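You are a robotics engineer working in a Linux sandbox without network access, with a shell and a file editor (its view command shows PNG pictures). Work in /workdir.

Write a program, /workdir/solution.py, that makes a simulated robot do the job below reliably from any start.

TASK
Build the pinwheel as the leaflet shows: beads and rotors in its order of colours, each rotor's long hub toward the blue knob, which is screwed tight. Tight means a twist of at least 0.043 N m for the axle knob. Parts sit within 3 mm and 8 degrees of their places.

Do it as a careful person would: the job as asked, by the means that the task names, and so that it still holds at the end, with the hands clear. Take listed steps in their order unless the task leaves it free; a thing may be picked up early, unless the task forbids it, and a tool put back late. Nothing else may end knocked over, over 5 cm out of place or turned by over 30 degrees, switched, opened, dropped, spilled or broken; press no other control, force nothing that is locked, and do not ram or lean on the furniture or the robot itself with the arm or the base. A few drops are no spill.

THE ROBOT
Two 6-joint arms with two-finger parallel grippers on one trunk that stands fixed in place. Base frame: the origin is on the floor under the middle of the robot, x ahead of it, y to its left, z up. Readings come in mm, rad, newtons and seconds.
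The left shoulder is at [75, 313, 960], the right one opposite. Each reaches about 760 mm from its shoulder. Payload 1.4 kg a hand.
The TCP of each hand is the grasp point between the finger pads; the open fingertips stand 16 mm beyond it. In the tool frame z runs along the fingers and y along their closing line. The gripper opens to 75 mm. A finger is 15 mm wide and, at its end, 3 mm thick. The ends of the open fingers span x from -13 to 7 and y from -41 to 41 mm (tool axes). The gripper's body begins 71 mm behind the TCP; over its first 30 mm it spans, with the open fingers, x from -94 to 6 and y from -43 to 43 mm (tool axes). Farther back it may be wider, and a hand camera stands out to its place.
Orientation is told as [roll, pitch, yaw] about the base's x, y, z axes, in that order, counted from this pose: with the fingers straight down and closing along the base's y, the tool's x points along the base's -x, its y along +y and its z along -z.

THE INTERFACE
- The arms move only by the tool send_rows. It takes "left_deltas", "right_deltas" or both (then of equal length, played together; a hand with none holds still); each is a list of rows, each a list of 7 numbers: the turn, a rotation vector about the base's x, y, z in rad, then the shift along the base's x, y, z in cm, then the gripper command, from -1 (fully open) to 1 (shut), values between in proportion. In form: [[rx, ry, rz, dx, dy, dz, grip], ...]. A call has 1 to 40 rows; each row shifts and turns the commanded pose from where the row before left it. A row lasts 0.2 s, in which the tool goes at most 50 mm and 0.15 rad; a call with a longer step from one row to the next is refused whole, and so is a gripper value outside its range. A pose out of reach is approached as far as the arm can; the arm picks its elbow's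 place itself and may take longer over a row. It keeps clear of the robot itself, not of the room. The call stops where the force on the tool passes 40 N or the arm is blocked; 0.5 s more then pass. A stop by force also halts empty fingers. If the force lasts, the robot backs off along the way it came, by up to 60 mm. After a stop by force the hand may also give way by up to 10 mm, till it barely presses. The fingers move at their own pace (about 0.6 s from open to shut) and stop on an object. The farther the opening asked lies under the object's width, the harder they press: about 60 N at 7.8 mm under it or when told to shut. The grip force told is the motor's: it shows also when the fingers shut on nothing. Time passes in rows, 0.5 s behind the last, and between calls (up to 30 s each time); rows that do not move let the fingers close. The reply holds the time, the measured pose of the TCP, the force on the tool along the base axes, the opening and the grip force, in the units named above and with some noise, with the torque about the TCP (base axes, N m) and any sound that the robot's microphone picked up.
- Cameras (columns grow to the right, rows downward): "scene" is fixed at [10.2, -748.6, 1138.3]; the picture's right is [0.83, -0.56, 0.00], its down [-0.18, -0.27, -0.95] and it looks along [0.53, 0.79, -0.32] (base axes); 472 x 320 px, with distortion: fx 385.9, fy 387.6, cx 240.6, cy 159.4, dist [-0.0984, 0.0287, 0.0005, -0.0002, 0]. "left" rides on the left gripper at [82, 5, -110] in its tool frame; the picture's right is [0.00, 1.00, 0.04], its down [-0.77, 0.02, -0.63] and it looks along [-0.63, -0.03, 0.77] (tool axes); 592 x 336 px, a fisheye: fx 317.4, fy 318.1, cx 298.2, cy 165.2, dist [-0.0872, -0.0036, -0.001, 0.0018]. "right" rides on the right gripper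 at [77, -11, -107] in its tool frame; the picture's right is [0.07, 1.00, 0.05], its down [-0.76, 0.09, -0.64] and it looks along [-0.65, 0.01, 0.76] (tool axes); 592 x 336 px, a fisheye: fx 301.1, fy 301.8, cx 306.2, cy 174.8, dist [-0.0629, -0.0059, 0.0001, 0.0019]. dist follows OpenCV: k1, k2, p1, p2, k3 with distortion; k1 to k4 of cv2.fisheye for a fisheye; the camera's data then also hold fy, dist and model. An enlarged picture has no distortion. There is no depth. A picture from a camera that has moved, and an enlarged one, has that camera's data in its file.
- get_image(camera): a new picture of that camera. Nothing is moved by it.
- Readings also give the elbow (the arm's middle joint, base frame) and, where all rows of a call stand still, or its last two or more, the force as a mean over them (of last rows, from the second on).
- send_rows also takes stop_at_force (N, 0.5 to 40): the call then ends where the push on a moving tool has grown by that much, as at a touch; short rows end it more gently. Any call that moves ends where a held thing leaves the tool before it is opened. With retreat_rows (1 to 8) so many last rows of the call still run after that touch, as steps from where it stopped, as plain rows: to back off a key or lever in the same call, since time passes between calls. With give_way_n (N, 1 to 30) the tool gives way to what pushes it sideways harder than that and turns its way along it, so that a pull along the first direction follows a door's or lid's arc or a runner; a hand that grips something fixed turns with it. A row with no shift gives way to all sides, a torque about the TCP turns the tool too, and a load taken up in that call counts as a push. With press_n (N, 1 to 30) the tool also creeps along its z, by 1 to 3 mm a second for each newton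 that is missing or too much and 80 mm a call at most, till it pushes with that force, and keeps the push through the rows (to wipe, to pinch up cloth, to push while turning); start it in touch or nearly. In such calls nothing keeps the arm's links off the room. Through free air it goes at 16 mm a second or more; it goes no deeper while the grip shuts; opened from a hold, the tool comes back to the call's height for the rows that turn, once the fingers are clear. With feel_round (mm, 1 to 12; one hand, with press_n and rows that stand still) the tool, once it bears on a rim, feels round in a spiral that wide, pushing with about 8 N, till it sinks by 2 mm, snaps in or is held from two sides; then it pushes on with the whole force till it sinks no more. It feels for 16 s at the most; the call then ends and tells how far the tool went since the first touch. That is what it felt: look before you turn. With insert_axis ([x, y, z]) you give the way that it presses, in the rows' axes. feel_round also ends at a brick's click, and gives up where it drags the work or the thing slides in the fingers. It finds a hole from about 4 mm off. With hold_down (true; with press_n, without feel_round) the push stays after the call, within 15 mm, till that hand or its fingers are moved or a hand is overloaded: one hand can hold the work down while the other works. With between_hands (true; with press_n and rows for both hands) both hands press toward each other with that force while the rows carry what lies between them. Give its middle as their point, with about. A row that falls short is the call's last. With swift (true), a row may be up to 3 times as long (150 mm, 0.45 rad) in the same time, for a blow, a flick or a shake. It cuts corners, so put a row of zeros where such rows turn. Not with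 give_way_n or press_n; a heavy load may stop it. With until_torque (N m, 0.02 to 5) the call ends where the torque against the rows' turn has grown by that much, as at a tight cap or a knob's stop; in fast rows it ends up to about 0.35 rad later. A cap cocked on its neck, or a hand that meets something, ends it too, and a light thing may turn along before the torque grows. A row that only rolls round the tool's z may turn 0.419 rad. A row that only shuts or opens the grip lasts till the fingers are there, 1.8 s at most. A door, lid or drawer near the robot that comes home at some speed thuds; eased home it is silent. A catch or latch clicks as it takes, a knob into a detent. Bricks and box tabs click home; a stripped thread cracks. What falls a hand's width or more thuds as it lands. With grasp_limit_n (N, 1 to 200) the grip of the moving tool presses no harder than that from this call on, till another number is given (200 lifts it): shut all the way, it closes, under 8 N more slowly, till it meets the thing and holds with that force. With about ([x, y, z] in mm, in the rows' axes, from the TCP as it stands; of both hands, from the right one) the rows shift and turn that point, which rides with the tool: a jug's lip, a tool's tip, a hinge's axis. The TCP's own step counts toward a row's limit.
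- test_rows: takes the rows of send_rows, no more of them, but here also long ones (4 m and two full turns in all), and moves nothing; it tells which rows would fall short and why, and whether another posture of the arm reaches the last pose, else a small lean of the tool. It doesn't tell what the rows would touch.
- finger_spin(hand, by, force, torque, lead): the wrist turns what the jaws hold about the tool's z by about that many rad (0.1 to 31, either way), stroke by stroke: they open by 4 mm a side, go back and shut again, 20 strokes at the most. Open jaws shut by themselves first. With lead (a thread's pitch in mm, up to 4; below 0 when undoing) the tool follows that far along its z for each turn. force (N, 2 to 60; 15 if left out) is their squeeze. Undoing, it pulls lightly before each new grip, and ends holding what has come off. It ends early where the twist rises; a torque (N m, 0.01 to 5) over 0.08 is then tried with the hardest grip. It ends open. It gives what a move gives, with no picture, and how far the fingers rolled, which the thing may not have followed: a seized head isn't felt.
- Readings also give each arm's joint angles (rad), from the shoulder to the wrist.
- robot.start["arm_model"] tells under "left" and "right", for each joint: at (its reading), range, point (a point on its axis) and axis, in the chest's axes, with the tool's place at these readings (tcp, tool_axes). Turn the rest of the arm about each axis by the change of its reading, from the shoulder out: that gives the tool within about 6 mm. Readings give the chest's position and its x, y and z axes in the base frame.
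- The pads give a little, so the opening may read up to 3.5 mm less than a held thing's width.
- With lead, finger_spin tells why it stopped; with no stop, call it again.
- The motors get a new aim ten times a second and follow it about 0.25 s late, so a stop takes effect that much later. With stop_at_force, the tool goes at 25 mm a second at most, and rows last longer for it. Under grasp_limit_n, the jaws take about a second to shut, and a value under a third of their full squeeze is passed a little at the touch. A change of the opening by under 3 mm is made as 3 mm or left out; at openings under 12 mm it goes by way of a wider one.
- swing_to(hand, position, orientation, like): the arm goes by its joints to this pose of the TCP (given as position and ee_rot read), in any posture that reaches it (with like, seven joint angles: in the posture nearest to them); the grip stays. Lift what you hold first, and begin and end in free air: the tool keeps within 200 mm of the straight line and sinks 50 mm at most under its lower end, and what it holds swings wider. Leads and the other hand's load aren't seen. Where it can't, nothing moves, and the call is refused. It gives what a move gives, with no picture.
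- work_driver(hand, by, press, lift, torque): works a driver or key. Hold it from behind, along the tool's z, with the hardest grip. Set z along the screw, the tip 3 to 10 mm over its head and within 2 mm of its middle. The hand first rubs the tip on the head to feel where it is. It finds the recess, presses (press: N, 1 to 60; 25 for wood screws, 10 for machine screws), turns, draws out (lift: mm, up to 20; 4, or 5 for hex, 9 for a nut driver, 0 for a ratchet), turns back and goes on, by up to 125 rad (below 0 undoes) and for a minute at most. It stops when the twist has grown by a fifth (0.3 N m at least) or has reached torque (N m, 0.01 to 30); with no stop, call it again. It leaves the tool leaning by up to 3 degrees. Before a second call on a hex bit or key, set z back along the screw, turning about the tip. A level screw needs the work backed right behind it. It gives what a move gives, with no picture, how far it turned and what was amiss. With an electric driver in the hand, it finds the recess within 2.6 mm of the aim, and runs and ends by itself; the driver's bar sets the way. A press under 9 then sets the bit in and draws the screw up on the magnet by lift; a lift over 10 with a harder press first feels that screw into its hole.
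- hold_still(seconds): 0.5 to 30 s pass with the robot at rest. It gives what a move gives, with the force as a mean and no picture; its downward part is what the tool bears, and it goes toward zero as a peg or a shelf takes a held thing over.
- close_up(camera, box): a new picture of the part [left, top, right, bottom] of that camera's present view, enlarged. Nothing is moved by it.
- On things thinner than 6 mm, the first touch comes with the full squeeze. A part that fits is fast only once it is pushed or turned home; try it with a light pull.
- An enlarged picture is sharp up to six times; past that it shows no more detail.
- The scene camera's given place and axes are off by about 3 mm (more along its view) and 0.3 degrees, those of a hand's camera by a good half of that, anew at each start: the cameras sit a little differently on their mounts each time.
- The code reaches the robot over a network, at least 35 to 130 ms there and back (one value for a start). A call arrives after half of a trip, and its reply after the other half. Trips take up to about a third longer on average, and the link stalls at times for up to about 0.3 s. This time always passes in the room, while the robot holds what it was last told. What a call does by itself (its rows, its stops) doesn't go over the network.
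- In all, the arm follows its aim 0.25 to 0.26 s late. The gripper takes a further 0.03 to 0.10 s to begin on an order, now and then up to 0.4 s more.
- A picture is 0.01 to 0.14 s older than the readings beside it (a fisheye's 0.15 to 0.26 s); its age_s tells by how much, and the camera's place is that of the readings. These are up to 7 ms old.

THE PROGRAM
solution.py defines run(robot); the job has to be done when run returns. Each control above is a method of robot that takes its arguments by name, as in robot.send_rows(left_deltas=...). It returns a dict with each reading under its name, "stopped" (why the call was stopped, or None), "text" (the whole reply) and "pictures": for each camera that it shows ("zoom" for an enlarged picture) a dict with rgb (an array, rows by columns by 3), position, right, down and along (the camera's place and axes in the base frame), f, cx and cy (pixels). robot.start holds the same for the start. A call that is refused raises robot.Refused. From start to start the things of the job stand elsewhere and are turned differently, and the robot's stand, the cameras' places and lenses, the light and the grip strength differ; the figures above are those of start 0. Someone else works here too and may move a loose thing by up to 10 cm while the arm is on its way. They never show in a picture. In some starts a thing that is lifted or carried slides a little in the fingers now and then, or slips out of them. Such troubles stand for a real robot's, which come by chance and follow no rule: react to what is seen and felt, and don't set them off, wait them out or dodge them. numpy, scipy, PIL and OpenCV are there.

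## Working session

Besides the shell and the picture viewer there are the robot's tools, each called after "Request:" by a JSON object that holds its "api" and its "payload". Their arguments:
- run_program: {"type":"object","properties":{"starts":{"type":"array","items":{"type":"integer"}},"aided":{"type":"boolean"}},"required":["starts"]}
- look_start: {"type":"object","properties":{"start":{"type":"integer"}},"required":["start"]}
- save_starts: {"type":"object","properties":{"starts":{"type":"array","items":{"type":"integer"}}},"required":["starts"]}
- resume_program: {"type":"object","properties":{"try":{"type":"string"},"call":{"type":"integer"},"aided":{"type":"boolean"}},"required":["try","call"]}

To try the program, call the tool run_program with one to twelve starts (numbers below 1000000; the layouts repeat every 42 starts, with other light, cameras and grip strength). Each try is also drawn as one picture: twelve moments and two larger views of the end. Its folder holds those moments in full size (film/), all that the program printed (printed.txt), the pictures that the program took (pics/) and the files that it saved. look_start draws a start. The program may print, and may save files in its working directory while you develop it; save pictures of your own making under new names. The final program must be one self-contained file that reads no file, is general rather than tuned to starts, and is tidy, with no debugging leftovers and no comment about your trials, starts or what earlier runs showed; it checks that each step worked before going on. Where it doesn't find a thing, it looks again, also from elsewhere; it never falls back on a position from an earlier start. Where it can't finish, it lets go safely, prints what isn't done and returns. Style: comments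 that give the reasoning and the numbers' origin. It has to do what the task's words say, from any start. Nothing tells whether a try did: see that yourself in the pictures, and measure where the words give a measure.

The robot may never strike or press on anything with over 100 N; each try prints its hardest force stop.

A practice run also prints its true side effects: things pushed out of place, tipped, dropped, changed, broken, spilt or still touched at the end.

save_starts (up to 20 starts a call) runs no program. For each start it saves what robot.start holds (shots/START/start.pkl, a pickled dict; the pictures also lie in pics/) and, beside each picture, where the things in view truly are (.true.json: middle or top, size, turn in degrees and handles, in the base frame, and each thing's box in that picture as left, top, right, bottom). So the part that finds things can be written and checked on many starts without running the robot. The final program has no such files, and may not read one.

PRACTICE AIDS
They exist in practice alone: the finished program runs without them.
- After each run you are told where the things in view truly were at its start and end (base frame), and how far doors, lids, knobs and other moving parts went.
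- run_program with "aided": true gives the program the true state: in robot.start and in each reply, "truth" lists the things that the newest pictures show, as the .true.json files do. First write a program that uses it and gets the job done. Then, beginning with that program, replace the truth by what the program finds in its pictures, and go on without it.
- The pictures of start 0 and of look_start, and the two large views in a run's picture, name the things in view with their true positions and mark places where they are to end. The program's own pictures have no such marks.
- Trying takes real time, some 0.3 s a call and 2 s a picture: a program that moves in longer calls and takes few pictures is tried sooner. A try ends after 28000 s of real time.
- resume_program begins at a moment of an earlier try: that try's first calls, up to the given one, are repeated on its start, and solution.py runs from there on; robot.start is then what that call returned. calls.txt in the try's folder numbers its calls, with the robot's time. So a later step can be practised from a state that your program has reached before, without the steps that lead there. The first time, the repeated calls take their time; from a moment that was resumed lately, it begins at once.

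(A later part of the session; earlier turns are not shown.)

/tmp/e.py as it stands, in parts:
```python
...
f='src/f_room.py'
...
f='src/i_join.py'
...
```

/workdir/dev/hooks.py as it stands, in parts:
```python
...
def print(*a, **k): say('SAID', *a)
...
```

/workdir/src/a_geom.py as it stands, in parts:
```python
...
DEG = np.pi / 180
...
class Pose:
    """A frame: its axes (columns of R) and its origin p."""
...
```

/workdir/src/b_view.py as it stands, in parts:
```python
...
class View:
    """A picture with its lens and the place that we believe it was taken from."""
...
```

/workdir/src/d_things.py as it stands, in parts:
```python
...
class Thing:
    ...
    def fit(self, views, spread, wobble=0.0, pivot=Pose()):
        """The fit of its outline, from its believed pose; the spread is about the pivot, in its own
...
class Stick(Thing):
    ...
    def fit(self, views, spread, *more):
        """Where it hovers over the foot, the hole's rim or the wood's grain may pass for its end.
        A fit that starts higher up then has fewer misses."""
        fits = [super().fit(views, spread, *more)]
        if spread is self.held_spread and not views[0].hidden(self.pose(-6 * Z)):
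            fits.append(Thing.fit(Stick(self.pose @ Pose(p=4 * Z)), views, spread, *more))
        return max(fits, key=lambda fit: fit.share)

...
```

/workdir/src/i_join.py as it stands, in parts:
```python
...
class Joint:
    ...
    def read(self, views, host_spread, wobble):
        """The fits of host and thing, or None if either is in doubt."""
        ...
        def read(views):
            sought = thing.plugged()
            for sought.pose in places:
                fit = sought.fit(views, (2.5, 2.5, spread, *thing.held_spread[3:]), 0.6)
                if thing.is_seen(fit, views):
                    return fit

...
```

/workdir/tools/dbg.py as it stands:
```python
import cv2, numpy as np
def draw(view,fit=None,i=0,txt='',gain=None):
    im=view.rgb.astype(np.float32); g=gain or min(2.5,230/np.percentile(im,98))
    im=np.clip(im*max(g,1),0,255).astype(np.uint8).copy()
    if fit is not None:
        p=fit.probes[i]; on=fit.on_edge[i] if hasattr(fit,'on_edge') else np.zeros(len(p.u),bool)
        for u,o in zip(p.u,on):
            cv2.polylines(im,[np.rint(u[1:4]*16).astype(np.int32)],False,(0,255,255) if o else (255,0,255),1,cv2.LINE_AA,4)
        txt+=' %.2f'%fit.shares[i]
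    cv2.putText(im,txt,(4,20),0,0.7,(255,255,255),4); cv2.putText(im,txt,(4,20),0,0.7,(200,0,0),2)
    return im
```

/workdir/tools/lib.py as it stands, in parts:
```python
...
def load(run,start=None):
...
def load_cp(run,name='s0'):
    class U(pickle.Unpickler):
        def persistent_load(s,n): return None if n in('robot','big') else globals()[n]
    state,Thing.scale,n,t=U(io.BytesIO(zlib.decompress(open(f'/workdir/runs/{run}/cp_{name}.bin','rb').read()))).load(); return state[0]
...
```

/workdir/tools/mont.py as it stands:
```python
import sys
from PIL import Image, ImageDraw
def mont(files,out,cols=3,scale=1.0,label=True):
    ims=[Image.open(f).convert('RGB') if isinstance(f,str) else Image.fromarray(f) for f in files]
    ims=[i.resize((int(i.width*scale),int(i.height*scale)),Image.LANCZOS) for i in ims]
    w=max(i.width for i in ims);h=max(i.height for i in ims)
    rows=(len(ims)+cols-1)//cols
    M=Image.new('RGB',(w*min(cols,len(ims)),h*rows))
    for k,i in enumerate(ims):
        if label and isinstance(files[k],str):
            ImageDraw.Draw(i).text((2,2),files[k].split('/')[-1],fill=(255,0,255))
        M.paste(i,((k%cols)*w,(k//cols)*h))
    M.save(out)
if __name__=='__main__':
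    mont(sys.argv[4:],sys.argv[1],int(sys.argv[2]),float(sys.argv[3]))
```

Request:
{"api": "run_program", "payload": {"starts": [256,264,266,267,268,269,270,271,294,295,296,298]}}

```text
start 256: the program ran to its end; ended at 1632 s after 662 calls; force stops 0; side effects: none; picture: runs/060_start256/film.png
truly, at the start (base frame, mm): pinwheel foot middle [524.0, 51.0, 759.0], turned 148.0 degrees; square stick middle [446.0, 201.0, 761.0], turned 89.0 degrees; axle block middle [470.0, 267.0, 763.0], turned -93.0 degrees; pinwheel rotor middle [611.0, -199.0, 761.0], turned -46.0 degrees; large bead middle [653.0, 364.0, 758.0], turned 50.0 degrees; pinwheel rotor middle [472.0, -254.0, 761.0], turned 136.0 degrees; large bead middle [387.0, 458.0, 758.0], turned 19.0 degrees; pinwheel rotor middle [484.0, -138.0, 761.0], turned 148.0 degrees; large bead middle [477.0, 469.0, 758.0], turned -113.0 degrees; axle spacer middle [364.0, 288.0, 753.0], turned -25.0 degrees; axle spacer middle [363.0, 250.0, 753.0], turned 15.0 degrees; axle knob middle [634.0, -292.0, 755.0], turned -82.0 degrees; stick parts tray middle [465.0, 292.0, 754.0], turned -93.0 degrees; rotor tray middle [558.0, -243.0, 751.0], turned -91.0 degrees
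truly, at the end (base frame, mm): pinwheel foot middle [522.0, 52.0, 759.0], turned 148.0 degrees; square stick middle [522.0, 51.0, 841.0], turned 58.0 degrees; axle block middle [495.0, 6.0, 926.0], turned -32.0 degrees; pinwheel rotor middle [503.0, 19.0, 929.0], turned 151.0 degrees; large bead middle [523.0, 51.0, 846.0], turned 12.0 degrees; pinwheel rotor middle [490.0, -2.0, 928.0], turned -29.0 degrees; large bead middle [522.0, 51.0, 817.0], turned -79.0 degrees; pinwheel rotor middle [477.0, -23.0, 927.0], turned 76.0 degrees; large bead middle [522.0, 52.0, 788.0], turned -122.0 degrees; axle spacer middle [468.0, -37.0, 926.0], turned 147.0 degrees; axle knob middle [462.0, -46.0, 926.0], turned 149.0 degrees; stick parts tray middle [465.0, 292.0, 754.0], turned -93.0 degrees; rotor tray middle [558.0, -243.0, 751.0], turned -91.0 degrees
truly, parts that move: brown carton back bottom flap turns from 90 (shut) to 0 (open) degrees: 0 at the start, 0 to 0 on the way, 0 at the end; brown carton right bottom flap turns from 90 (shut) to 0 (open) degrees: -0 at the start, -0 to -0 on the way, -0 at the end
[661 1628] SAID The pinwheel is built and its knob is tight.

start 264: the program ran to its end; ended at 1766 s after 740 calls; force stops 0; side effects: none; picture: runs/060_start264/film.png
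truly, at the start (base frame, mm): pinwheel foot middle [379.0, -117.0, 753.0], turned 127.0 degrees; square stick middle [407.0, 47.0, 755.0], turned 95.0 degrees; axle block middle [393.0, 108.0, 758.0], turned 94.0 degrees; pinwheel rotor middle [427.0, -400.0, 755.0], turned -137.0 degrees; large bead middle [324.0, 201.0, 757.0], turned 158.0 degrees; pinwheel rotor middle [297.0, -462.0, 755.0], turned 66.0 degrees; large bead middle [249.0, 265.0, 752.0], turned 75.0 degrees; pinwheel rotor middle [301.0, -302.0, 755.0], turned -29.0 degrees; large bead middle [487.0, 150.0, 757.0], turned 48.0 degrees; axle spacer middle [370.0, 194.0, 747.0], turned -43.0 degrees; axle spacer middle [304.0, 114.0, 747.0], turned 119.0 degrees; axle knob middle [520.0, -536.0, 744.0], turned -148.0 degrees; stick parts tray middle [400.0, 125.0, 747.0], turned -92.0 degrees; rotor tray middle [360.0, -403.0, 745.0], turned -97.0 degrees; pinwheel leaflet middle [664.0, -142.0, 870.0], turned -90.0 degrees
truly, at the end (base frame, mm): pinwheel foot middle [379.0, -117.0, 753.0], turned 127.0 degrees; square stick middle [377.0, -116.0, 835.0], turned -143.0 degrees; axle block middle [345.0, -75.0, 921.0], turned -143.0 degrees; pinwheel rotor middle [355.0, -88.0, 924.0], turned -140.0 degrees; large bead middle [377.0, -117.0, 840.0], turned 172.0 degrees; pinwheel rotor middle [340.0, -68.0, 923.0], turned 35.0 degrees; large bead middle [378.0, -116.0, 811.0], turned -54.0 degrees; pinwheel rotor middle [325.0, -48.0, 922.0], turned -139.0 degrees; large bead middle [379.0, -116.0, 782.0], turned -5.0 degrees; axle spacer middle [365.0, -102.0, 925.0], turned 38.0 degrees; axle spacer middle [314.0, -34.0, 921.0], turned 35.0 degrees; axle knob middle [307.0, -25.0,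 921.0], turned -143.0 degrees; rotor tray middle [360.0, -403.0, 745.0], turned -97.0 degrees; stick parts tray middle [400.0, 124.0, 747.0], turned -92.0 degrees
[220  483] SAID the white bead isn't where it was; starting that step afresh
[739 1759] SAID The pinwheel is built and its knob is tight.

start 266: the program ran to its end; ended at 1781 s after 729 calls; force stops 0; side effects: none; picture: runs/060_start266/film.png
truly, at the start (base frame, mm): pinwheel foot middle [399.0, -72.0, 749.0], turned -38.0 degrees; square stick middle [351.0, 112.0, 751.0], turned 97.0 degrees; axle block middle [349.0, 178.0, 754.0], turned -83.0 degrees; pinwheel rotor middle [453.0, -252.0, 751.0], turned -74.0 degrees; large bead middle [475.0, 372.0, 748.0], turned 7.0 degrees; pinwheel rotor middle [446.0, -387.0, 751.0], turned 130.0 degrees; large bead middle [346.0, 279.0, 753.0], turned -72.0 degrees; pinwheel rotor middle [348.0, -288.0, 751.0], turned 71.0 degrees; large bead middle [309.0, 374.0, 748.0], turned 105.0 degrees; axle spacer middle [223.0, 254.0, 743.0], turned 26.0 degrees; axle spacer middle [270.0, 128.0, 743.0], turned 100.0 degrees; axle knob middle [537.0, -370.0, 745.0], turned -121.0 degrees; stick parts tray middle [339.0, 203.0, 743.0], turned -83.0 degrees; rotor tray middle [423.0, -315.0, 741.0], turned -76.0 degrees; pinwheel leaflet middle [685.0, 27.0, 866.0], turned -76.0 degrees
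truly, at the end (base frame, mm): pinwheel foot middle [397.0, -69.0, 749.0], turned -39.0 degrees; square stick middle [397.0, -71.0, 833.0], turned 51.0 degrees; axle block middle [363.0, -114.0, 921.0], turned -39.0 degrees; pinwheel rotor middle [374.0, -101.0, 925.0], turned -116.0 degrees; large bead middle [397.0, -72.0, 838.0], turned -84.0 degrees; pinwheel rotor middle [357.0, -121.0, 923.0], turned 145.0 degrees; large bead middle [396.0, -71.0, 809.0], turned -39.0 degrees; pinwheel rotor middle [341.0, -141.0, 922.0], turned 138.0 degrees; large bead middle [396.0, -70.0, 779.0], turned 3.0 degrees; axle spacer middle [330.0, -154.0, 921.0], turned 139.0 degrees; axle knob middle [323.0, -163.0, 921.0], turned -39.0 degrees; rotor tray middle [423.0, -315.0, 741.0], turned -76.0 degrees; stick parts tray middle [337.0, 204.0, 743.0], turned -82.0 degrees
[728 1777] SAID The pinwheel is built and its knob is tight.

start 267: the program ran to its end; ended at 1825 s after 786 calls; force stops 0; side effects: none; picture: runs/060_start267/film.png
truly, at the start (base frame, mm): pinwheel foot middle [451.0, -118.0, 746.0], turned -157.0 degrees; square stick middle [388.0, 49.0, 748.0], turned 84.0 degrees; axle block middle [390.0, 115.0, 750.0], turned -97.0 degrees; pinwheel rotor middle [380.0, -338.0, 748.0], turned -16.0 degrees; large bead middle [586.0, 217.0, 745.0], turned -57.0 degrees; pinwheel rotor middle [274.0, -443.0, 748.0], turned 32.0 degrees; large bead middle [433.0, 300.0, 745.0], turned -41.0 degrees; pinwheel rotor middle [260.0, -323.0, 748.0], turned -168.0 degrees; large bead middle [352.0, 324.0, 745.0], turned 86.0 degrees; axle spacer middle [320.0, 83.0, 740.0], turned -155.0 degrees; axle spacer middle [324.0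, 206.0, 740.0], turned -85.0 degrees; axle knob middle [478.0, -448.0, 742.0], turned 28.0 degrees; stick parts tray middle [387.0, 139.0, 740.0], turned -97.0 degrees; rotor tray middle [345.0, -394.0, 738.0], turned -87.0 degrees
truly, at the end (base frame, mm): pinwheel foot middle [451.0, -118.0, 746.0], turned -157.0 degrees; square stick middle [450.0, -117.0, 831.0], turned 23.0 degrees; axle block middle [428.0, -68.0, 919.0], turned -157.0 degrees; pinwheel rotor middle [434.0, -83.0, 922.0], turned -159.0 degrees; large bead middle [449.0, -117.0, 836.0], turned -134.0 degrees; pinwheel rotor middle [424.0, -59.0, 921.0], turned -153.0 degrees; large bead middle [449.0, -117.0, 806.0], turned -65.0 degrees; pinwheel rotor middle [414.0, -35.0, 919.0], turned 48.0 degrees; large bead middle [450.0, -118.0, 777.0], turned -29.0 degrees; axle spacer middle [441.0, -99.0, 923.0], turned -159.0 degrees; axle spacer middle [408.0, -20.0, 918.0], turned 22.0 degrees; axle knob middle [403.0, -9.0, 919.0], turned 37.0 degrees; rotor tray middle [345.0, -394.0, 738.0], turned -87.0 degrees; stick parts tray middle [387.0, 140.0, 740.0], turned -97.0 degrees
[785 1817] SAID The pinwheel is built and its knob is tight.

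start 268: the program ran to its end; ended at 1759 s after 732 calls; force stops 0; side effects: none; picture: runs/060_start268/film.png
truly, at the start (base frame, mm): pinwheel foot middle [478.0, 0.0, 751.0], turned 163.0 degrees; square stick middle [461.0, 167.0, 754.0], turned 111.0 degrees; axle block middle [444.0, 216.0, 757.0], turned -72.0 degrees; pinwheel rotor middle [522.0, -209.0, 753.0], turned -111.0 degrees; large bead middle [590.0, 351.0, 750.0], turned -14.0 degrees; pinwheel rotor middle [410.0, -386.0, 753.0], turned 94.0 degrees; large bead middle [444.0, 321.0, 756.0], turned -102.0 degrees; pinwheel rotor middle [397.0, -188.0, 753.0], turned -117.0 degrees; large bead middle [441.0, 407.0, 750.0], turned -178.0 degrees; axle spacer middle [430.0, 241.0, 746.0], turned 135.0 degrees; axle spacer middle [303.0, 165.0, 740.0], turned -87.0 degrees; axle knob middle [612.0, -370.0, 748.0], turned 168.0 degrees; rotor tray middle [484.0, -294.0, 743.0], turned -84.0 degrees; stick parts tray middle [431.0, 236.0, 747.0], turned -72.0 degrees
truly, at the end (base frame, mm): pinwheel foot middle [478.0, 0.0, 751.0], turned 163.0 degrees; square stick middle [477.0, -1.0, 833.0], turned 163.0 degrees; axle block middle [461.0, -51.0, 918.0], turned -17.0 degrees; pinwheel rotor middle [466.0, -35.0, 921.0], turned -19.0 degrees; large bead middle [478.0, -1.0, 838.0], turned 72.0 degrees; pinwheel rotor middle [459.0, -60.0, 920.0], turned -32.0 degrees; large bead middle [478.0, -1.0, 809.0], turned -66.0 degrees; pinwheel rotor middle [451.0, -83.0, 919.0], turned -19.0 degrees; large bead middle [478.0, 0.0, 781.0], turned -155.0 degrees; axle spacer middle [471.0, -19.0, 922.0], turned -21.0 degrees; axle spacer middle [447.0, -99.0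, 918.0], turned 161.0 degrees; axle knob middle [443.0, -110.0, 918.0], turned -20.0 degrees; stick parts tray middle [431.0, 236.0, 747.0], turned -72.0 degrees; rotor tray middle [484.0, -294.0, 743.0], turned -84.0 degrees
[731 1752] SAID The pinwheel is built and its knob is tight.

start 269: the program ran to its end; ended at 1819 s after 738 calls; force stops 0; side effects: none; picture: runs/060_start269/film.png
truly, at the start (base frame, mm): pinwheel foot middle [503.0, 67.0, 750.0], turned 95.0 degrees; square stick middle [492.0, 257.0, 754.0], turned 106.0 degrees; axle block middle [454.0, 331.0, 757.0], turned 89.0 degrees; pinwheel rotor middle [588.0, -119.0, 752.0], turned -44.0 degrees; large bead middle [557.0, 394.0, 754.0], turned 171.0 degrees; pinwheel rotor middle [481.0, -238.0, 752.0], turned 156.0 degrees; large bead middle [371.0, 512.0, 749.0], turned 28.0 degrees; pinwheel rotor middle [468.0, -94.0, 752.0], turned -122.0 degrees; large bead middle [304.0, 503.0, 749.0], turned -24.0 degrees; axle spacer middle [392.0, 293.0, 745.0], turned 18.0 degrees; axle spacer middle [359.0, 327.0, 745.0], turned -140.0 degrees; axle knob middle [678.0, -240.0, 746.0], turned -133.0 degrees; stick parts tray middle [460.0, 355.0, 746.0], turned -75.0 degrees; rotor tray middle [556.0, -150.0, 742.0], turned -79.0 degrees
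truly, at the end (base frame, mm): pinwheel foot middle [503.0, 67.0, 750.0], turned 95.0 degrees; axle block middle [509.0, 14.0, 916.0], turned 5.0 degrees; pinwheel rotor middle [507.0, 30.0, 919.0], turned -175.0 degrees; large bead middle [504.0, 66.0, 836.0], turned 149.0 degrees; pinwheel rotor middle [509.0, 6.0, 918.0], turned 8.0 degrees; large bead middle [504.0, 66.0, 808.0], turned -59.0 degrees; pinwheel rotor middle [511.0, -19.0, 917.0], turned 3.0 degrees; large bead middle [504.0, 67.0, 779.0], turned -1.0 degrees; axle spacer middle [513.0, -36.0, 916.0], turned 2.0 degrees; axle knob middle [514.0, -47.0, 916.0], turned 177.0 degrees; stick parts tray middle [460.0, 355.0, 746.0], turned -75.0 degrees; rotor tray middle [556.0, -150.0, 742.0], turned -79.0 degrees
[737 1812] SAID The pinwheel is built and its knob is tight.

start 270: the program ran to its end; ended at 1803 s after 763 calls; force stops 0; side effects: none; picture: runs/060_start270/film.png
truly, at the start (base frame, mm): pinwheel foot middle [512.0, 55.0, 753.0], turned 167.0 degrees; square stick middle [460.0, 211.0, 756.0], turned 100.0 degrees; axle block middle [473.0, 275.0, 758.0], turned -80.0 degrees; pinwheel rotor middle [577.0, -155.0, 755.0], turned -80.0 degrees; large bead middle [614.0, 417.0, 752.0], turned 161.0 degrees; pinwheel rotor middle [484.0, -306.0, 755.0], turned 112.0 degrees; large bead middle [387.0, 462.0, 752.0], turned 55.0 degrees; pinwheel rotor middle [441.0, -160.0, 755.0], turned -6.0 degrees; large bead middle [391.0, 390.0, 757.0], turned 41.0 degrees; axle spacer middle [325.0, 201.0, 742.0], turned -51.0 degrees; axle spacer middle [392.0, 243.0, 747.0], turned -135.0 degrees; axle knob middle [659.0, -250.0, 750.0], turned 133.0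 degrees; stick parts tray middle [462.0, 298.0, 748.0], turned -80.0 degrees; rotor tray middle [552.0, -216.0, 746.0], turned -80.0 degrees
truly, at the end (base frame, mm): pinwheel foot middle [512.0, 55.0, 753.0], turned 167.0 degrees; axle block middle [501.0, 3.0, 916.0], turned -13.0 degrees; pinwheel rotor middle [505.0, 19.0, 919.0], turned -35.0 degrees; large bead middle [513.0, 53.0, 837.0], turned 165.0 degrees; pinwheel rotor middle [499.0, -5.0, 917.0], turned -8.0 degrees; large bead middle [513.0, 54.0, 810.0], turned -57.0 degrees; pinwheel rotor middle [493.0, -29.0, 916.0], turned 168.0 degrees; large bead middle [512.0, 55.0, 782.0], turned 79.0 degrees; axle spacer middle [490.0, -44.0, 915.0], turned 163.0 degrees; axle knob middle [487.0, -55.0, 915.0], turned 171.0 degrees; stick parts tray middle [462.0, 298.0, 748.0], turned -80.0 degrees; rotor tray middle [552.0, -216.0, 746.0], turned -80.0 degrees
[211  474] SAID the green bead isn't where it was; starting that step afresh
[762 1798] SAID The pinwheel is built and its knob is tight.

start 271: the program ran to its end; ended at 1786 s after 766 calls; force stops 0; side effects: none; picture: runs/060_start271/film.png
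truly, at the start (base frame, mm): pinwheel foot middle [461.0, 12.0, 762.0], turned -25.0 degrees; square stick middle [425.0, 149.0, 764.0], turned 83.0 degrees; axle block middle [438.0, 208.0, 766.0], turned -97.0 degrees; pinwheel rotor middle [479.0, -245.0, 764.0], turned -148.0 degrees; large bead middle [516.0, 270.0, 766.0], turned 177.0 degrees; pinwheel rotor middle [353.0, -378.0, 764.0], turned -145.0 degrees; large bead middle [438.0, 411.0, 761.0], turned -38.0 degrees; pinwheel rotor middle [308.0, -277.0, 765.0], turned -68.0 degrees; large bead middle [315.0, 415.0, 761.0], turned 137.0 degrees; axle spacer middle [358.0, 231.0, 756.0], turned 66.0 degrees; axle spacer middle [341.0, 203.0, 756.0], turned 65.0 degrees; axle knob middle [430.0, -423.0, 758.0], turned 139.0 degrees; stick parts tray middle [435.0, 232.0, 757.0], turned -97.0 degrees; rotor tray middle [410.0, -303.0, 754.0], turned -91.0 degrees
truly, at the end (base frame, mm): pinwheel foot middle [460.0, 12.0, 762.0], turned -25.0 degrees; square stick middle [461.0, 11.0, 845.0], turned 65.0 degrees; axle block middle [439.0, -38.0, 931.0], turned -25.0 degrees; pinwheel rotor middle [447.0, -22.0, 934.0], turned 155.0 degrees; large bead middle [461.0, 10.0, 850.0], turned 168.0 degrees; pinwheel rotor middle [436.0, -45.0, 933.0], turned 153.0 degrees; large bead middle [461.0, 11.0, 821.0], turned -131.0 degrees; pinwheel rotor middle [425.0, -68.0, 931.0], turned -25.0 degrees; large bead middle [461.0, 12.0, 792.0], turned 158.0 degrees; axle spacer middle [418.0, -84.0, 931.0], turned -9.0 degrees; axle knob middle [413.0, -94.0, 931.0], turned 30.0 degrees; rotor tray middle [410.0, -303.0, 754.0], turned -91.0 degrees; stick parts tray middle [435.0, 231.0, 757.0], turned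 -96.0 degrees
[459  973] SAID the white rotor isn't where it was; starting that step afresh
[765 1777] SAID The pinwheel is built and its knob is tight.

start 294: the program ran to its end; ended at 1841 s after 771 calls; force stops 0; side effects: none; picture: runs/060_start294/film.png
truly, at the start (base frame, mm): pinwheel foot middle [577.0, -6.0, 760.0], turned -73.0 degrees; square stick middle [519.0, 155.0, 761.0], turned 106.0 degrees; axle block middle [531.0, 223.0, 763.0], turned -85.0 degrees; pinwheel rotor middle [563.0, -191.0, 763.0], turned 127.0 degrees; large bead middle [682.0, 378.0, 759.0], turned 26.0 degrees; pinwheel rotor middle [450.0, -318.0, 763.0], turned 27.0 degrees; large bead middle [543.0, 331.0, 764.0], turned 100.0 degrees; pinwheel rotor middle [414.0, -187.0, 763.0], turned 144.0 degrees; large bead middle [535.0, 425.0, 759.0], turned -146.0 degrees; axle spacer middle [489.0, 265.0, 754.0], turned 93.0 degrees; axle spacer middle [415.0, 263.0, 754.0], turned 145.0 degrees; axle knob middle [570.0, -360.0, 757.0], turned -179.0 degrees; rotor tray middle [518.0, -262.0, 752.0], turned -84.0 degrees; stick parts tray middle [523.0, 246.0, 754.0], turned -85.0 degrees
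truly, at the end (base frame, mm): pinwheel foot middle [577.0, -6.0, 760.0], turned -73.0 degrees; square stick middle [576.0, -7.0, 844.0], turned -163.0 degrees; axle block middle [525.0, -23.0, 931.0], turned -73.0 degrees; pinwheel rotor middle [541.0, -19.0, 935.0], turned -69.0 degrees; large bead middle [577.0, -8.0, 849.0], turned -28.0 degrees; pinwheel rotor middle [517.0, -26.0, 933.0], turned -76.0 degrees; large bead middle [577.0, -7.0, 820.0], turned 107.0 degrees; pinwheel rotor middle [493.0, -33.0, 932.0], turned -69.0 degrees; large bead middle [577.0, -7.0, 790.0], turned 165.0 degrees; axle spacer middle [476.0, -38.0, 931.0], turned -46.0 degrees; axle knob middle [464.0, -42.0, 931.0], turned -79.0 degrees; rotor tray middle [518.0, -262.0, 752.0], turned -84.0 degrees; stick parts tray middle [523.0, 246.0, 754.0], turned -85.0 degrees
[770 1832] SAID The pinwheel is built and its knob is tight.

start 295: the program ran to its end; ended at 2223 s after 927 calls; force stops 0; side effects: none; picture: runs/060_start295/film.png
truly, at the start (base frame, mm): pinwheel foot middle [411.0, -30.0, 757.0], turned -44.0 degrees; square stick middle [382.0, 133.0, 757.0], turned 93.0 degrees; axle block middle [382.0, 176.0, 762.0], turned -76.0 degrees; pinwheel rotor middle [527.0, -226.0, 760.0], turned 8.0 degrees; large bead middle [407.0, 261.0, 761.0], turned -143.0 degrees; pinwheel rotor middle [446.0, -392.0, 760.0], turned -55.0 degrees; large bead middle [283.0, 374.0, 756.0], turned 47.0 degrees; pinwheel rotor middle [361.0, -264.0, 760.0], turned -94.0 degrees; large bead middle [277.0, 292.0, 761.0], turned 120.0 degrees; axle spacer middle [209.0, 195.0, 746.0], turned 92.0 degrees; axle spacer middle [350.0, 224.0, 751.0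], turned 178.0 degrees; axle knob middle [514.0, -351.0, 754.0], turned -178.0 degrees; stick parts tray middle [369.0, 200.0, 752.0], turned -76.0 degrees; rotor tray middle [486.0, -308.0, 749.0], turned -79.0 degrees; pinwheel leaflet middle [713.0, 53.0, 874.0], turned -73.0 degrees
truly, at the end (base frame, mm): pinwheel foot middle [411.0, -30.0, 757.0], turned -44.0 degrees; square stick middle [411.0, -32.0, 842.0], turned 46.0 degrees; axle block middle [374.0, -71.0, 930.0], turned -44.0 degrees; pinwheel rotor middle [386.0, -59.0, 934.0], turned -40.0 degrees; large bead middle [412.0, -32.0, 847.0], turned -134.0 degrees; pinwheel rotor middle [367.0, -78.0, 932.0], turned 137.0 degrees; large bead middle [412.0, -31.0, 818.0], turned -88.0 degrees; pinwheel rotor middle [350.0, -97.0, 931.0], turned -47.0 degrees; large bead middle [411.0, -31.0, 788.0], turned 170.0 degrees; axle spacer middle [338.0, -109.0, 930.0], turned -46.0 degrees; axle spacer middle [398.0, -46.0, 935.0], turned 134.0 degrees; axle knob middle [330.0, -117.0, 930.0], turned -43.0 degrees; rotor tray middle [485.0, -308.0, 749.0], turned -79.0 degrees; stick parts tray middle [373.0, 201.0, 752.0], turned -76.0 degrees
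[336  746] SAID the wooden stick has turned too far in the fingers; starting that step afresh
[926 2216] SAID The pinwheel is built and its knob is tight.

start 296: the program ran to its end; ended at 1981 s after 824 calls; force stops 0; side effects: none; picture: runs/060_start296/film.png
truly, at the start (base frame, mm): pinwheel foot middle [418.0, -98.0, 752.0], turned 151.0 degrees; square stick middle [402.0, 34.0, 754.0], turned 81.0 degrees; axle block middle [374.0, 96.0, 756.0], turned 68.0 degrees; pinwheel rotor middle [504.0, -305.0, 754.0], turned 44.0 degrees; large bead middle [537.0, 183.0, 751.0], turned 170.0 degrees; pinwheel rotor middle [365.0, -461.0, 754.0], turned 108.0 degrees; large bead middle [355.0, 309.0, 751.0], turned 109.0 degrees; pinwheel rotor middle [346.0, -308.0, 754.0], turned -138.0 degrees; large bead middle [285.0, 235.0, 756.0], turned -42.0 degrees; axle spacer middle [232.0, 99.0, 741.0], turned 117.0 degrees; axle spacer middle [264.0, 37.0, 746.0], turned 103.0 degrees; axle knob middle [612.0, -459.0, 743.0], turned -86.0 degrees; stick parts tray middle [380.0, 136.0, 746.0], turned -85.0 degrees; rotor tray middle [440.0, -369.0, 744.0], turned -89.0 degrees; pinwheel leaflet middle [710.0, -37.0, 869.0], turned -83.0 degrees
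truly, at the end (base frame, mm): pinwheel foot middle [418.0, -98.0, 752.0], turned 151.0 degrees; square stick middle [417.0, -99.0, 835.0], turned -119.0 degrees; axle block middle [391.0, -145.0, 921.0], turned -29.0 degrees; pinwheel rotor middle [398.0, -131.0, 924.0], turned 149.0 degrees; large bead middle [417.0, -100.0, 839.0], turned 108.0 degrees; pinwheel rotor middle [386.0, -153.0, 922.0], turned 155.0 degrees; large bead middle [418.0, -99.0, 811.0], turned 152.0 degrees; pinwheel rotor middle [374.0, -175.0, 921.0], turned -31.0 degrees; large bead middle [418.0, -98.0, 782.0], turned -74.0 degrees; axle spacer middle [366.0, -190.0, 920.0], turned 155.0 degrees; axle spacer middle [407.0, -116.0, 925.0], turned 149.0 degrees; axle knob middle [360.0, -199.0, 920.0], turned 142.0 degrees; rotor tray middle [440.0, -369.0, 744.0], turned -89.0 degrees; stick parts tray middle [377.0, 139.0, 746.0], turned -85.0 degrees
[512 1092] SAID the fingers missed the yellow spacer; starting that step afresh
[544 1171] SAID the fingers missed the yellow spacer; starting that step afresh
[823 1975] SAID The pinwheel is built and its knob is tight.

start 298: the program ran to its end; ended at 1858 s after 804 calls; force stops 0; side effects: none; picture: runs/060_start298/film.png
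truly, at the start (base frame, mm): pinwheel foot middle [524.0, 51.0, 759.0], turned 148.0 degrees; square stick middle [446.0, 201.0, 761.0], turned 89.0 degrees; axle block middle [470.0, 267.0, 763.0], turned -93.0 degrees; pinwheel rotor middle [611.0, -199.0, 761.0], turned -46.0 degrees; large bead middle [653.0, 364.0, 758.0], turned 50.0 degrees; pinwheel rotor middle [472.0, -254.0, 761.0], turned 136.0 degrees; large bead middle [387.0, 458.0, 758.0], turned 19.0 degrees; pinwheel rotor middle [484.0, -138.0, 761.0], turned 148.0 degrees; large bead middle [477.0, 469.0, 758.0], turned -113.0 degrees; axle spacer middle [364.0, 288.0, 753.0], turned -25.0 degrees; axle spacer middle [363.0, 250.0, 753.0], turned 15.0 degrees; axle knob middle [634.0, -292.0, 755.0], turned -82.0 degrees; stick parts tray middle [465.0, 292.0, 754.0], turned -93.0 degrees; rotor tray middle [558.0, -243.0, 751.0], turned -91.0 degrees
truly, at the end (base frame, mm): pinwheel foot middle [524.0, 51.0, 759.0], turned 148.0 degrees; square stick middle [524.0, 49.0, 841.0], turned 58.0 degrees; axle block middle [497.0, 5.0, 926.0], turned -32.0 degrees; pinwheel rotor middle [505.0, 18.0, 929.0], turned 148.0 degrees; large bead middle [525.0, 49.0, 846.0], turned 14.0 degrees; pinwheel rotor middle [492.0, -3.0, 928.0], turned -28.0 degrees; large bead middle [524.0, 50.0, 817.0], turned -77.0 degrees; pinwheel rotor middle [479.0, -24.0, 927.0], turned 130.0 degrees; large bead middle [525.0, 50.0, 788.0], turned 171.0 degrees; axle spacer middle [470.0, -38.0, 926.0], turned 148.0 degrees; axle knob middle [464.0, -47.0, 926.0], turned 149.0 degrees; stick parts tray middle [465.0, 293.0, 754.0], turned -93.0 degrees; rotor tray middle [558.0, -243.0, 751.0], turned -91.0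 degrees
[803 1852] SAID The pinwheel is built and its knob is tight.
```

```bash
cd /workdir/runs; grep "seek\|resync\|heard\|drawn\|rock" 06*_start*/log.txt 059_start*/log.txt | sed 's/_start/ /; s/.log.txt:/ /' | cut -c1-90 | awk '/drawn/{d=d" "$NF; next} {print} END{print "drawn", d}'; sed -n '1,/CHECKPOINT s1$/p' 060_start295/log.txt | cut -c1-170; sed -n '/CHECKPOINT s9/,/CHECKPOINT s10/p' 060_start296/log.txt | cut -c1-170
```

```text
060 256 [455  999]      rock
060 264 [530 1140]      rock
060 268 [495 1091]      rock
060 269 [358  756]      rock
060 269 [397  842]      rock
060 269 [438  936]      rock
060 269 [496 1068]      rock
060 269 [549 1196]      rock
060 270 [530 1142]      rock
060 271 [500 1050]      rock
060 294 [470 1037]      rock
060 295 [588 1254]      rock
060 295 [628 1337]      rock
060 295 [678 1442]      rock
060 295 [716 1525]      rock
060 296 [415  866]      rock
060 298 [473  971]      rock
060 298 [513 1058]      rock
059 252 [470 1016]      rock
059 252 [511 1118]      rock
059 253 [455  966]      rock
059 254 [499 1059]      rock
059 255 [305  678]      rock
059 255 [458  993]      rock
059 255 [499 1084]      rock
059 255 [598 1292]      rock
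059 255 [626 1333]      rock
059 256 [202  452]   resync left [ -2.8  17.5  -7.9  35.2  61.8 -21.2]
059 258 [599 1290]      rock
059 262 [525 1132]      rock
059 262 [625 1350]      rock
059 263 [461  996]      rock
059 265 [384  812]      rock
059 265 [430  910]      rock
059 265 [472 1006]      rock
059 265 [513 1106]      rock
059 265 [573 1230]      rock
drawn  9.5 6.0 10.5 10.0 0.5 0.5 1.0 1.0 0.0 0.0 11.0 1.5 1.5 0.5 0.5 10.5 0.0 0.0 9.5 7.0 7.5 0.0 0.5 0.0 0.0 10.5 10.5 9.5 10.5 9.5 9.5 10.5 11.0 11.0 7.5 11.0 9.5 7.5 8.5 0.0 0.0 0.0 0.0 10.0
[ 61  153] calibrated 1.0209
[138  320] [None, 'green', 'white', 'orange', 'brown', 'yellow', 'orange', 'white', 'green', 'yellow', 'blue']
[138  320] CHECKPOINT s0
[147  338] picked wooden stick left [ 11.    0.  116.5] [-1.   0.  -0.2] w 10.8 11.7 cost 1.8
[155  360]   stick along [ 1.4 -0.4 -5.9] 0.6666666666666666
[155  360]   measured host [-0.3  0.4  0.2] [-0.  -0.1  0. ] grasp [ 2.3  0.5 -0.9] [-2.8 -0.4 -0.6]
[164  369]   glance [-0.4 -1.8 -2.1] believed [-0.7  0.1 -2.2]
[178  410]   push 2:72.9 3:73.1 4:73.3 5:72.9 6:72.8 7:71.6 8:71.6 0:72.5
[185  424]   measured host [0.5 1.  0.1] [ 0.1 -0.   0. ] grasp [ 0.4  0.9 -2.4] [-0.   0.6  0.1]
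[193  432]   glance [-1.1 -0.6 -1.8] believed [-0.6  0.9 -2.1]
[207  473]   push 2:72.7 3:72.5 4:72.7 5:73.3 6:72.7 7:71.4 8:71.4 0:72.0
[214  484]   measured host [ 1.2 -1.6 -0.2] [-0.1 -0.  -0.1] grasp [-0.5 -0.3  0.8] [ 0.1  0.6 -0.4]
[223  493]   glance [ 2.  -0.5 -2.1] believed [-0.6  0.  -2.2]
[237  535]   push 2:72.9 3:73.3 4:73.5 5:72.6 6:72.3 7:71.4 8:70.9 0:72.5
[244  546]   measured host [-0.9  0.6  0.1] [0.  0.1 0. ] grasp [ 0.1  0.4 -2.3] [-0.   0.8  0.2]
[252  554]   glance [-0.6 -1.2 -2.5] believed [-0.4  1.1 -2.2]
[266  595]   push 2:72.2 3:72.4 4:72.1 5:72.1 6:71.6 7:71.1 8:70.8 0:71.9
[273  606]   measured host [-0.1  0.3  0.4] [ 0. -0.  0.] grasp [-0.3  0.  -2.9] [-0.   1.   0.1]
[282  615]   glance [-1.8 -0.6 -1.4] believed [-1.3  0.3 -1.2]
[296  656]   push 2:72.9 3:72.7 4:72.5 5:72.5 6:72.1 7:71.3 8:71.1 0:71.8
[303  672]   measured host [-0.7  0.1 -0.2] [-0.   0.1 -0. ] grasp [-0.3  0.9 -3.1] [ 0.   1.4 -0.2]
[312  682]   glance [-3.5  1.4 -0.4] believed [-2.7 -0.3 -0.2]
[312  682]      stir
[315  690]   glance [ 0.4 -0.1 -2. ] believed [-3.8  0.  -1.4]
[329  731]   push 2:74.5 3:74.9 4:75.3 5:74.4 6:74.4 7:73.6 8:72.9 0:74.4
[336  746] SAID the wooden stick has turned too far in the fingers; starting that step afresh
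[354  785] picked wooden stick left [ 11.9   0.  120. ] [-0.9 -0.  -0.3] w 10.8 11.7 cost 1.6
[362  807]   measured host [-0.5  0.1 -0.1] [0.  0.  0.1] grasp [ 1.5  1.5 -1.4] [-0.1  0.2  0.3]
[370  815]   glance [-0.7 -2.4 -1.8] believed [-0.7 -0.4 -2.1]
[383  833]   push 2:72.5 3:72.1 4:69.5 4:63.8 4:59.5 4:55.9 4:51.7 4:49.9 4:50.0 5:50.2 6:50.5 0:50.5
[389  845]   inspected wooden stick 25.1 [ -2.1   1.4 -25.1] want 24.2
[389  845] CHECKPOINT s1
[502 1073] CHECKPOINT s9
[512 1092] SAID the fingers missed the yellow spacer; starting that step afresh
[527 1128] found again yellow spacer [217.4  96.2 739.1] z[  0.   0. 100.] was [226.7  99.  739.2] z[ -0.  -0. 100.]
[544 1171] SAID the fingers missed the yellow spacer; starting that step afresh
[559 1209] found again yellow spacer [224.3  88.6 739.1] z[  0.   0. 100.] was [215.6  96.7 739.2] z[ -0.  -0. 100.]
[572 1240] picked yellow spacer right [-2.5 -0.  21.1] [ 0.5  0.  -0.9] w 14.3 15.4 cost 22.6
[581 1270]   measured host [-0.2 -0.4 -0.3] [ 0.3 -0.   0.1] grasp [ 0.6  0.3 -1.7] [-0.1 -1.9  0.1]
[590 1279]   glance [-1.  0. -1.] believed [ 0.1 -0.5 -3.4]
[590 1279]      stir
[593 1287]   glance [-3.3  0.3 -1.9] believed [-2.1 -0.2 -3.7]
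[600 1299]   measured host [-1.3  0.1 -0.1] [-0.1 -0.1 -0.3] grasp [-1.5 -0.4  0.7] [-0.2  0.   0.1]
[608 1307]   glance [-0.  -1.  -2.7] believed [-0.3 -1.7 -3.4]
[611 1314]   deep [  0.6   0.1 -16.9] believed [  1.1  -0.2 -17.1]
[619 1331]   inspected yellow spacer 20.1 [  0.7   1.4 -20.1] want 18.2
[619 1331] CHECKPOINT s10
```

```bash
cd /workdir/runs; ls 060_start295/f0[1-3]*Stick.jpg | xargs -n1 basename | tr '\n' ' '; python ../tools/mont.py /tmp/m.jpg 4 0.65 060_start295/f0{151,154,163,181,184,192,222,369}_Stick.jpg
```

```text
f0140_Stick.jpg f0151_Stick.jpg f0154_Stick.jpg f0163_Stick.jpg f0181_Stick.jpg f0184_Stick.jpg f0192_Stick.jpg f0210_Stick.jpg f0213_Stick.jpg f0222_Stick.jpg f0240_Stick.jpg f0243_Stick.jpg f0251_Stick.jpg f0269_Stick.jpg f0272_Stick.jpg f0281_Stick.jpg f0299_Stick.jpg f0302_Stick.jpg f0311_Stick.jpg f0314_Stick.jpg f0332_Stick.jpg f0335_Stick.jpg f0346_Stick.jpg f0358_Stick.jpg f0361_Stick.jpg f0369_Stick.jpg f0387_Stick.jpg f0389_Stick.jpg 
```

View /tmp/m.jpg

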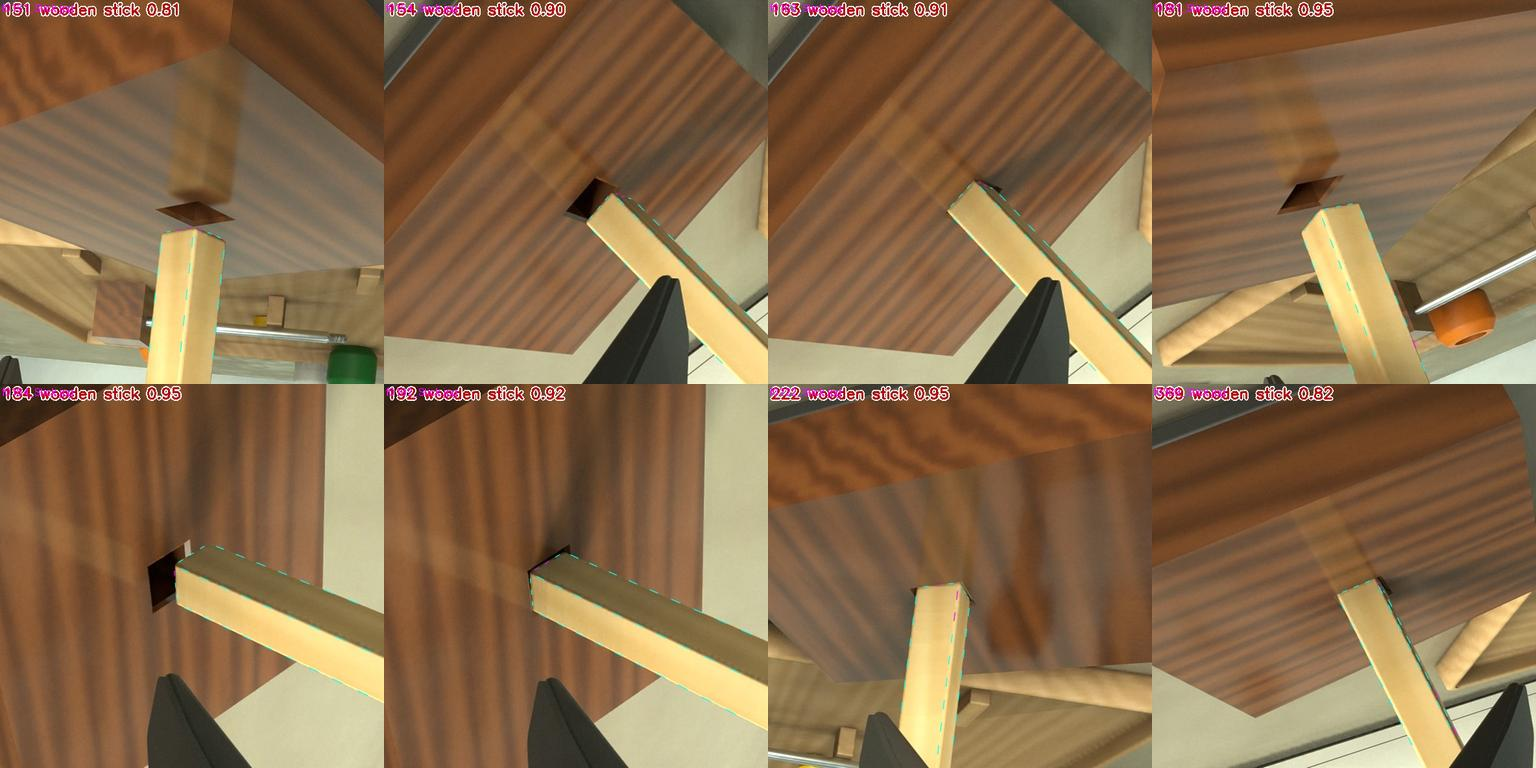

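```bash
cd /workdir/runs; for d in 05[3-9]_start* 060_start*; do awk -v d=$d '/CHECKPOINT/{s=$NF} /  push/{c[s]++} END{for(k in c) if(c[k]>1) print d,k,c[k]}' $d/log.txt; done; cat > /tmp/q.py <<'E'
exec(open('/workdir/tools/lib.py').read())
np.set_printoptions(precision=2,suppress=True,linewidth=200)
for run in sys.argv[1:]:
  d='/workdir/runs/'+run; room=load_cp(run,'s0')
  L=pickle.load(open(d+'/log.pkl','rb'))
  F=sorted([f for f in glob.glob(d+'/pics/*.png') if '/000_' not in f],key=lambda f:int(os.path.basename(f).split('_')[0])); E=list(zip(L['views'],F))
  def view(e,f):
    j=json.load(open(f[:-3]+'json')); j['rgb']=np.array(Image.open(f).convert('RGB')); v=View(j); v.pose=Pose(e['R'],e['p']); v.screens=e['screens']; v.fits=e['fits']; v.n=e['n']; return v
  out=[]
  for l in open(d+'/log.txt'):
    if 'CHECKPOINT s1' in l: break
    if 'measured' in l:
        n=int(l[1:].split()[0]); V=[view(e,f) for e,f in E if e['n'] in (n-1,n-4)]
        if 'wooden stick' not in V[-1].fits: continue
        st=Stick(Pose(*V[-1].fits['wooden stick'][:2])); f=Thing.fit(st,V,(1,1,0.5,0.01,0.01,0.12),0.5); out.append('%.1f'%(f.x[5]/DEG))
  print(run,out)
E
python /tmp/q.py $(ls -d 060_start* 059_start*)
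```

```text
055_start136 s0 2
056_start181 s0 2
057_start211 s0 2
060_start295 s0 7
059_start252 ['-1.8']
059_start253 ['0.4']
059_start254 ['-1.4']
059_start255 ['-0.7']
059_start256 ['3.4']
059_start257 ['1.0', '2.7']
059_start258 ['-2.6', '3.1']
059_start260 ['-1.5']
059_start261 ['0.2']
059_start262 ['3.5']
059_start263 ['1.4']
059_start265 ['-3.1']
060_start256 ['1.1']
060_start264 ['-1.5']
060_start266 ['-0.8']
060_start267 ['2.9']
060_start268 ['-0.3']
060_start269 ['-1.7']
060_start270 ['0.9']
060_start271 ['-0.0', '-0.4']
060_start294 ['-1.1']
060_start295 ['0.1', '-0.2', '-1.5', '0.1', '-0.4', '-0.0', '-2.4']
060_start296 ['-1.2']
060_start298 ['0.6', '0.4', '0.4', '1.1', '0.4']
```

```bash
cd /workdir/runs; sed -n '/CHECKPOINT s0/,/CHECKPOINT s1$/p' 060_start298/log.txt | cut -c1-140; for d in 05[7-9]_start* 060_start*; do awk -v d=$d '/CHECKPOINT/{s=$NF} /measured/{c[s]++} END{for(k in c) if(c[k]>3) print d,k,c[k]}' $d/log.txt; done; python ../tools/mont.py /tmp/m.jpg 5 0.5 $(ls 060_start298/f0[12]*_Stick.jpg | sed -n 3,12p)
```

```text
[139  339] CHECKPOINT s0
[151  360] picked wooden stick left [ 10.5   0.  116.4] [-1.   0.  -0.1] w 10.6 11.4 cost 2.6
[159  382]   measured host [-0.1 -0.2 -0. ] [0.  0.1 0. ] grasp [-0.3 -1.6 -2.1] [ 0.   0.4 -0.1]
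[167  390]   glance [-1.1 -1.4 -0.1] believed [-1.3 -0.2 -0.3]
[167  390]      stir
[170  398]   glance [-1.6 -2.7  0.5] believed [-5.3 -0.3  0.8]
[177  410]   measured host [ 0.3  0.2 -0.1] [ 0. -0.  0.] grasp [ 0.8  1.7 -3.3] [-0.   1.6  0. ]
[186  419]   glance [-3.6  0.4  1.2] believed [-3.8  1.1  1. ]
[186  419]      stir
[189  428]   glance [-1.  0.  0.] believed [-3.3  0.5 -0.5]
[196  439]   measured host [ 0.8 -0.1 -0.1] [ 0.  0. -0.] grasp [-0.1 -0.2 -1.5] [-0.   1.4  0.1]
[205  448]   glance [-1.2 -1.  -0.4] believed [-1.6 -0.8 -1. ]
[205  448]      stir
[208  456]   glance [-3.8 -0.8  0.7] believed [-4.   0.   0.7]
[215  468]   measured host [-0.9  0.1  0.4] [-0.   0.   0.1] grasp [ 0.5  1.6 -2.4] [ 0.   0.3 -0.1]
[223  476]   glance [-1.3 -0.3 -0.9] believed [-0.7 -0.6 -1.4]
[223  476]      stir
[226  485]   glance [-2.4 -1.   1.2] believed [-4.6 -0.7  1. ]
[233  496]   measured host [-0.  -0.2  0. ] [-0.1 -0.1 -0.1] grasp [-0.3 -1.6 -2.6] [ 0.   1.2 -0. ]
[241  504]   glance [ 0.8 -1.  -1.3] believed [ 0.2  0.2 -1.9]
[251  521]   push 2:66.8 2:61.4 2:55.5 2:52.9 2:51.0 2:51.0 3:51.2 4:51.2 0:51.5
[257  534]   inspected wooden stick 24.4 [  0.   -0.1 -24.4] want 23.5
[257  534] CHECKPOINT s1
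057_start224 s0 4
058_start259 s2 4
060_start267 s10 4
060_start295 s0 7
060_start298 s0 5
```

View /tmp/m.jpg

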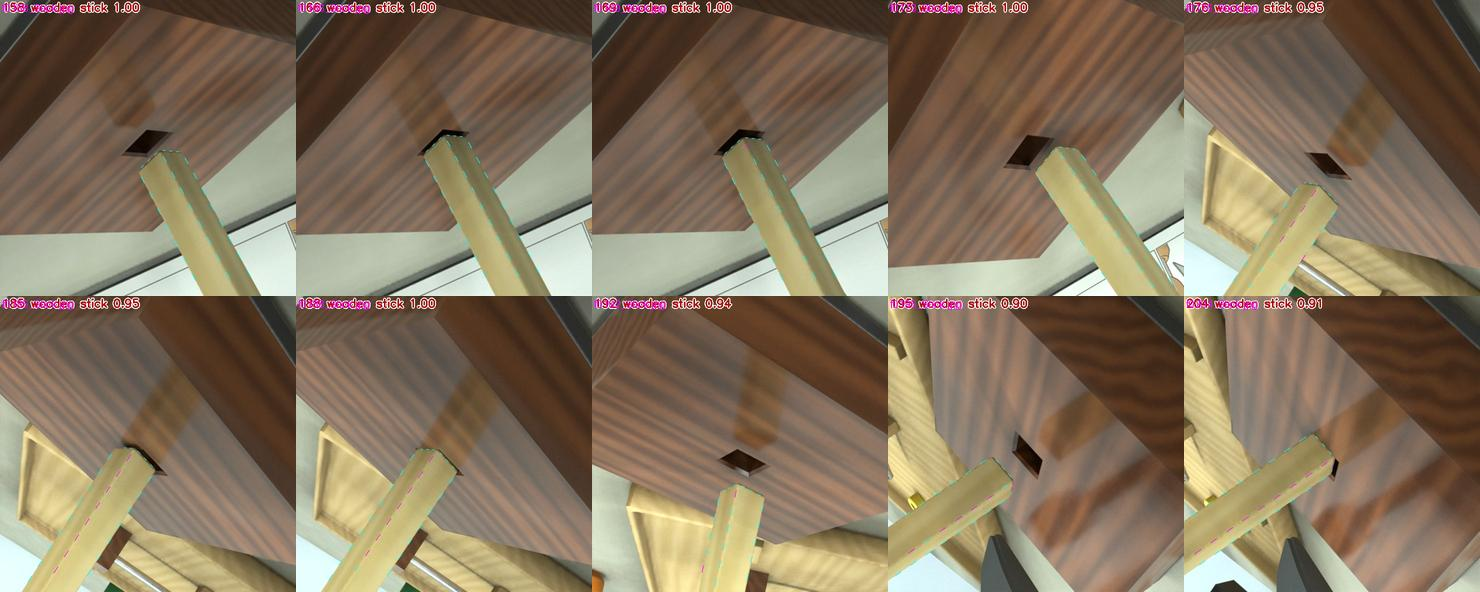

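```bash
cd /workdir/runs; for d in 05[3-9]_start* 060_start*; do sed 's/\[ */[ /g; s/\]/ ]/g' $d/log.txt | awk -v d=$d '/CHECKPOINT/{s=$NF} s=="s0"&&/picked wooden/&&!c{h=int(($12+5)/30)*30-5+30*(($12+5)%30>15); l=$17} s=="s0"&&/measured/{c++} END{if(c) print h,c}'; done | awk '{a[$1]=a[$1]" "$2} END{for(k in a) print k":"a[k]}'
```

```text
85: 1 1 1 1 1 1 1 1 1 2 1 1 1 2 1 1 2 1 1 1 1 2 1 2 1 1 1 4 1 1 1 1 1 1 1 1 1 1 1 1 1 1 2 2 1 1 1 1 1 1 1 1 2 1
115: 1 1 1 1 1 2 1 1 1 1 1 2 1 3 1 1 1 1 1 1 1 1 1 1 1 1 1 7 5
```

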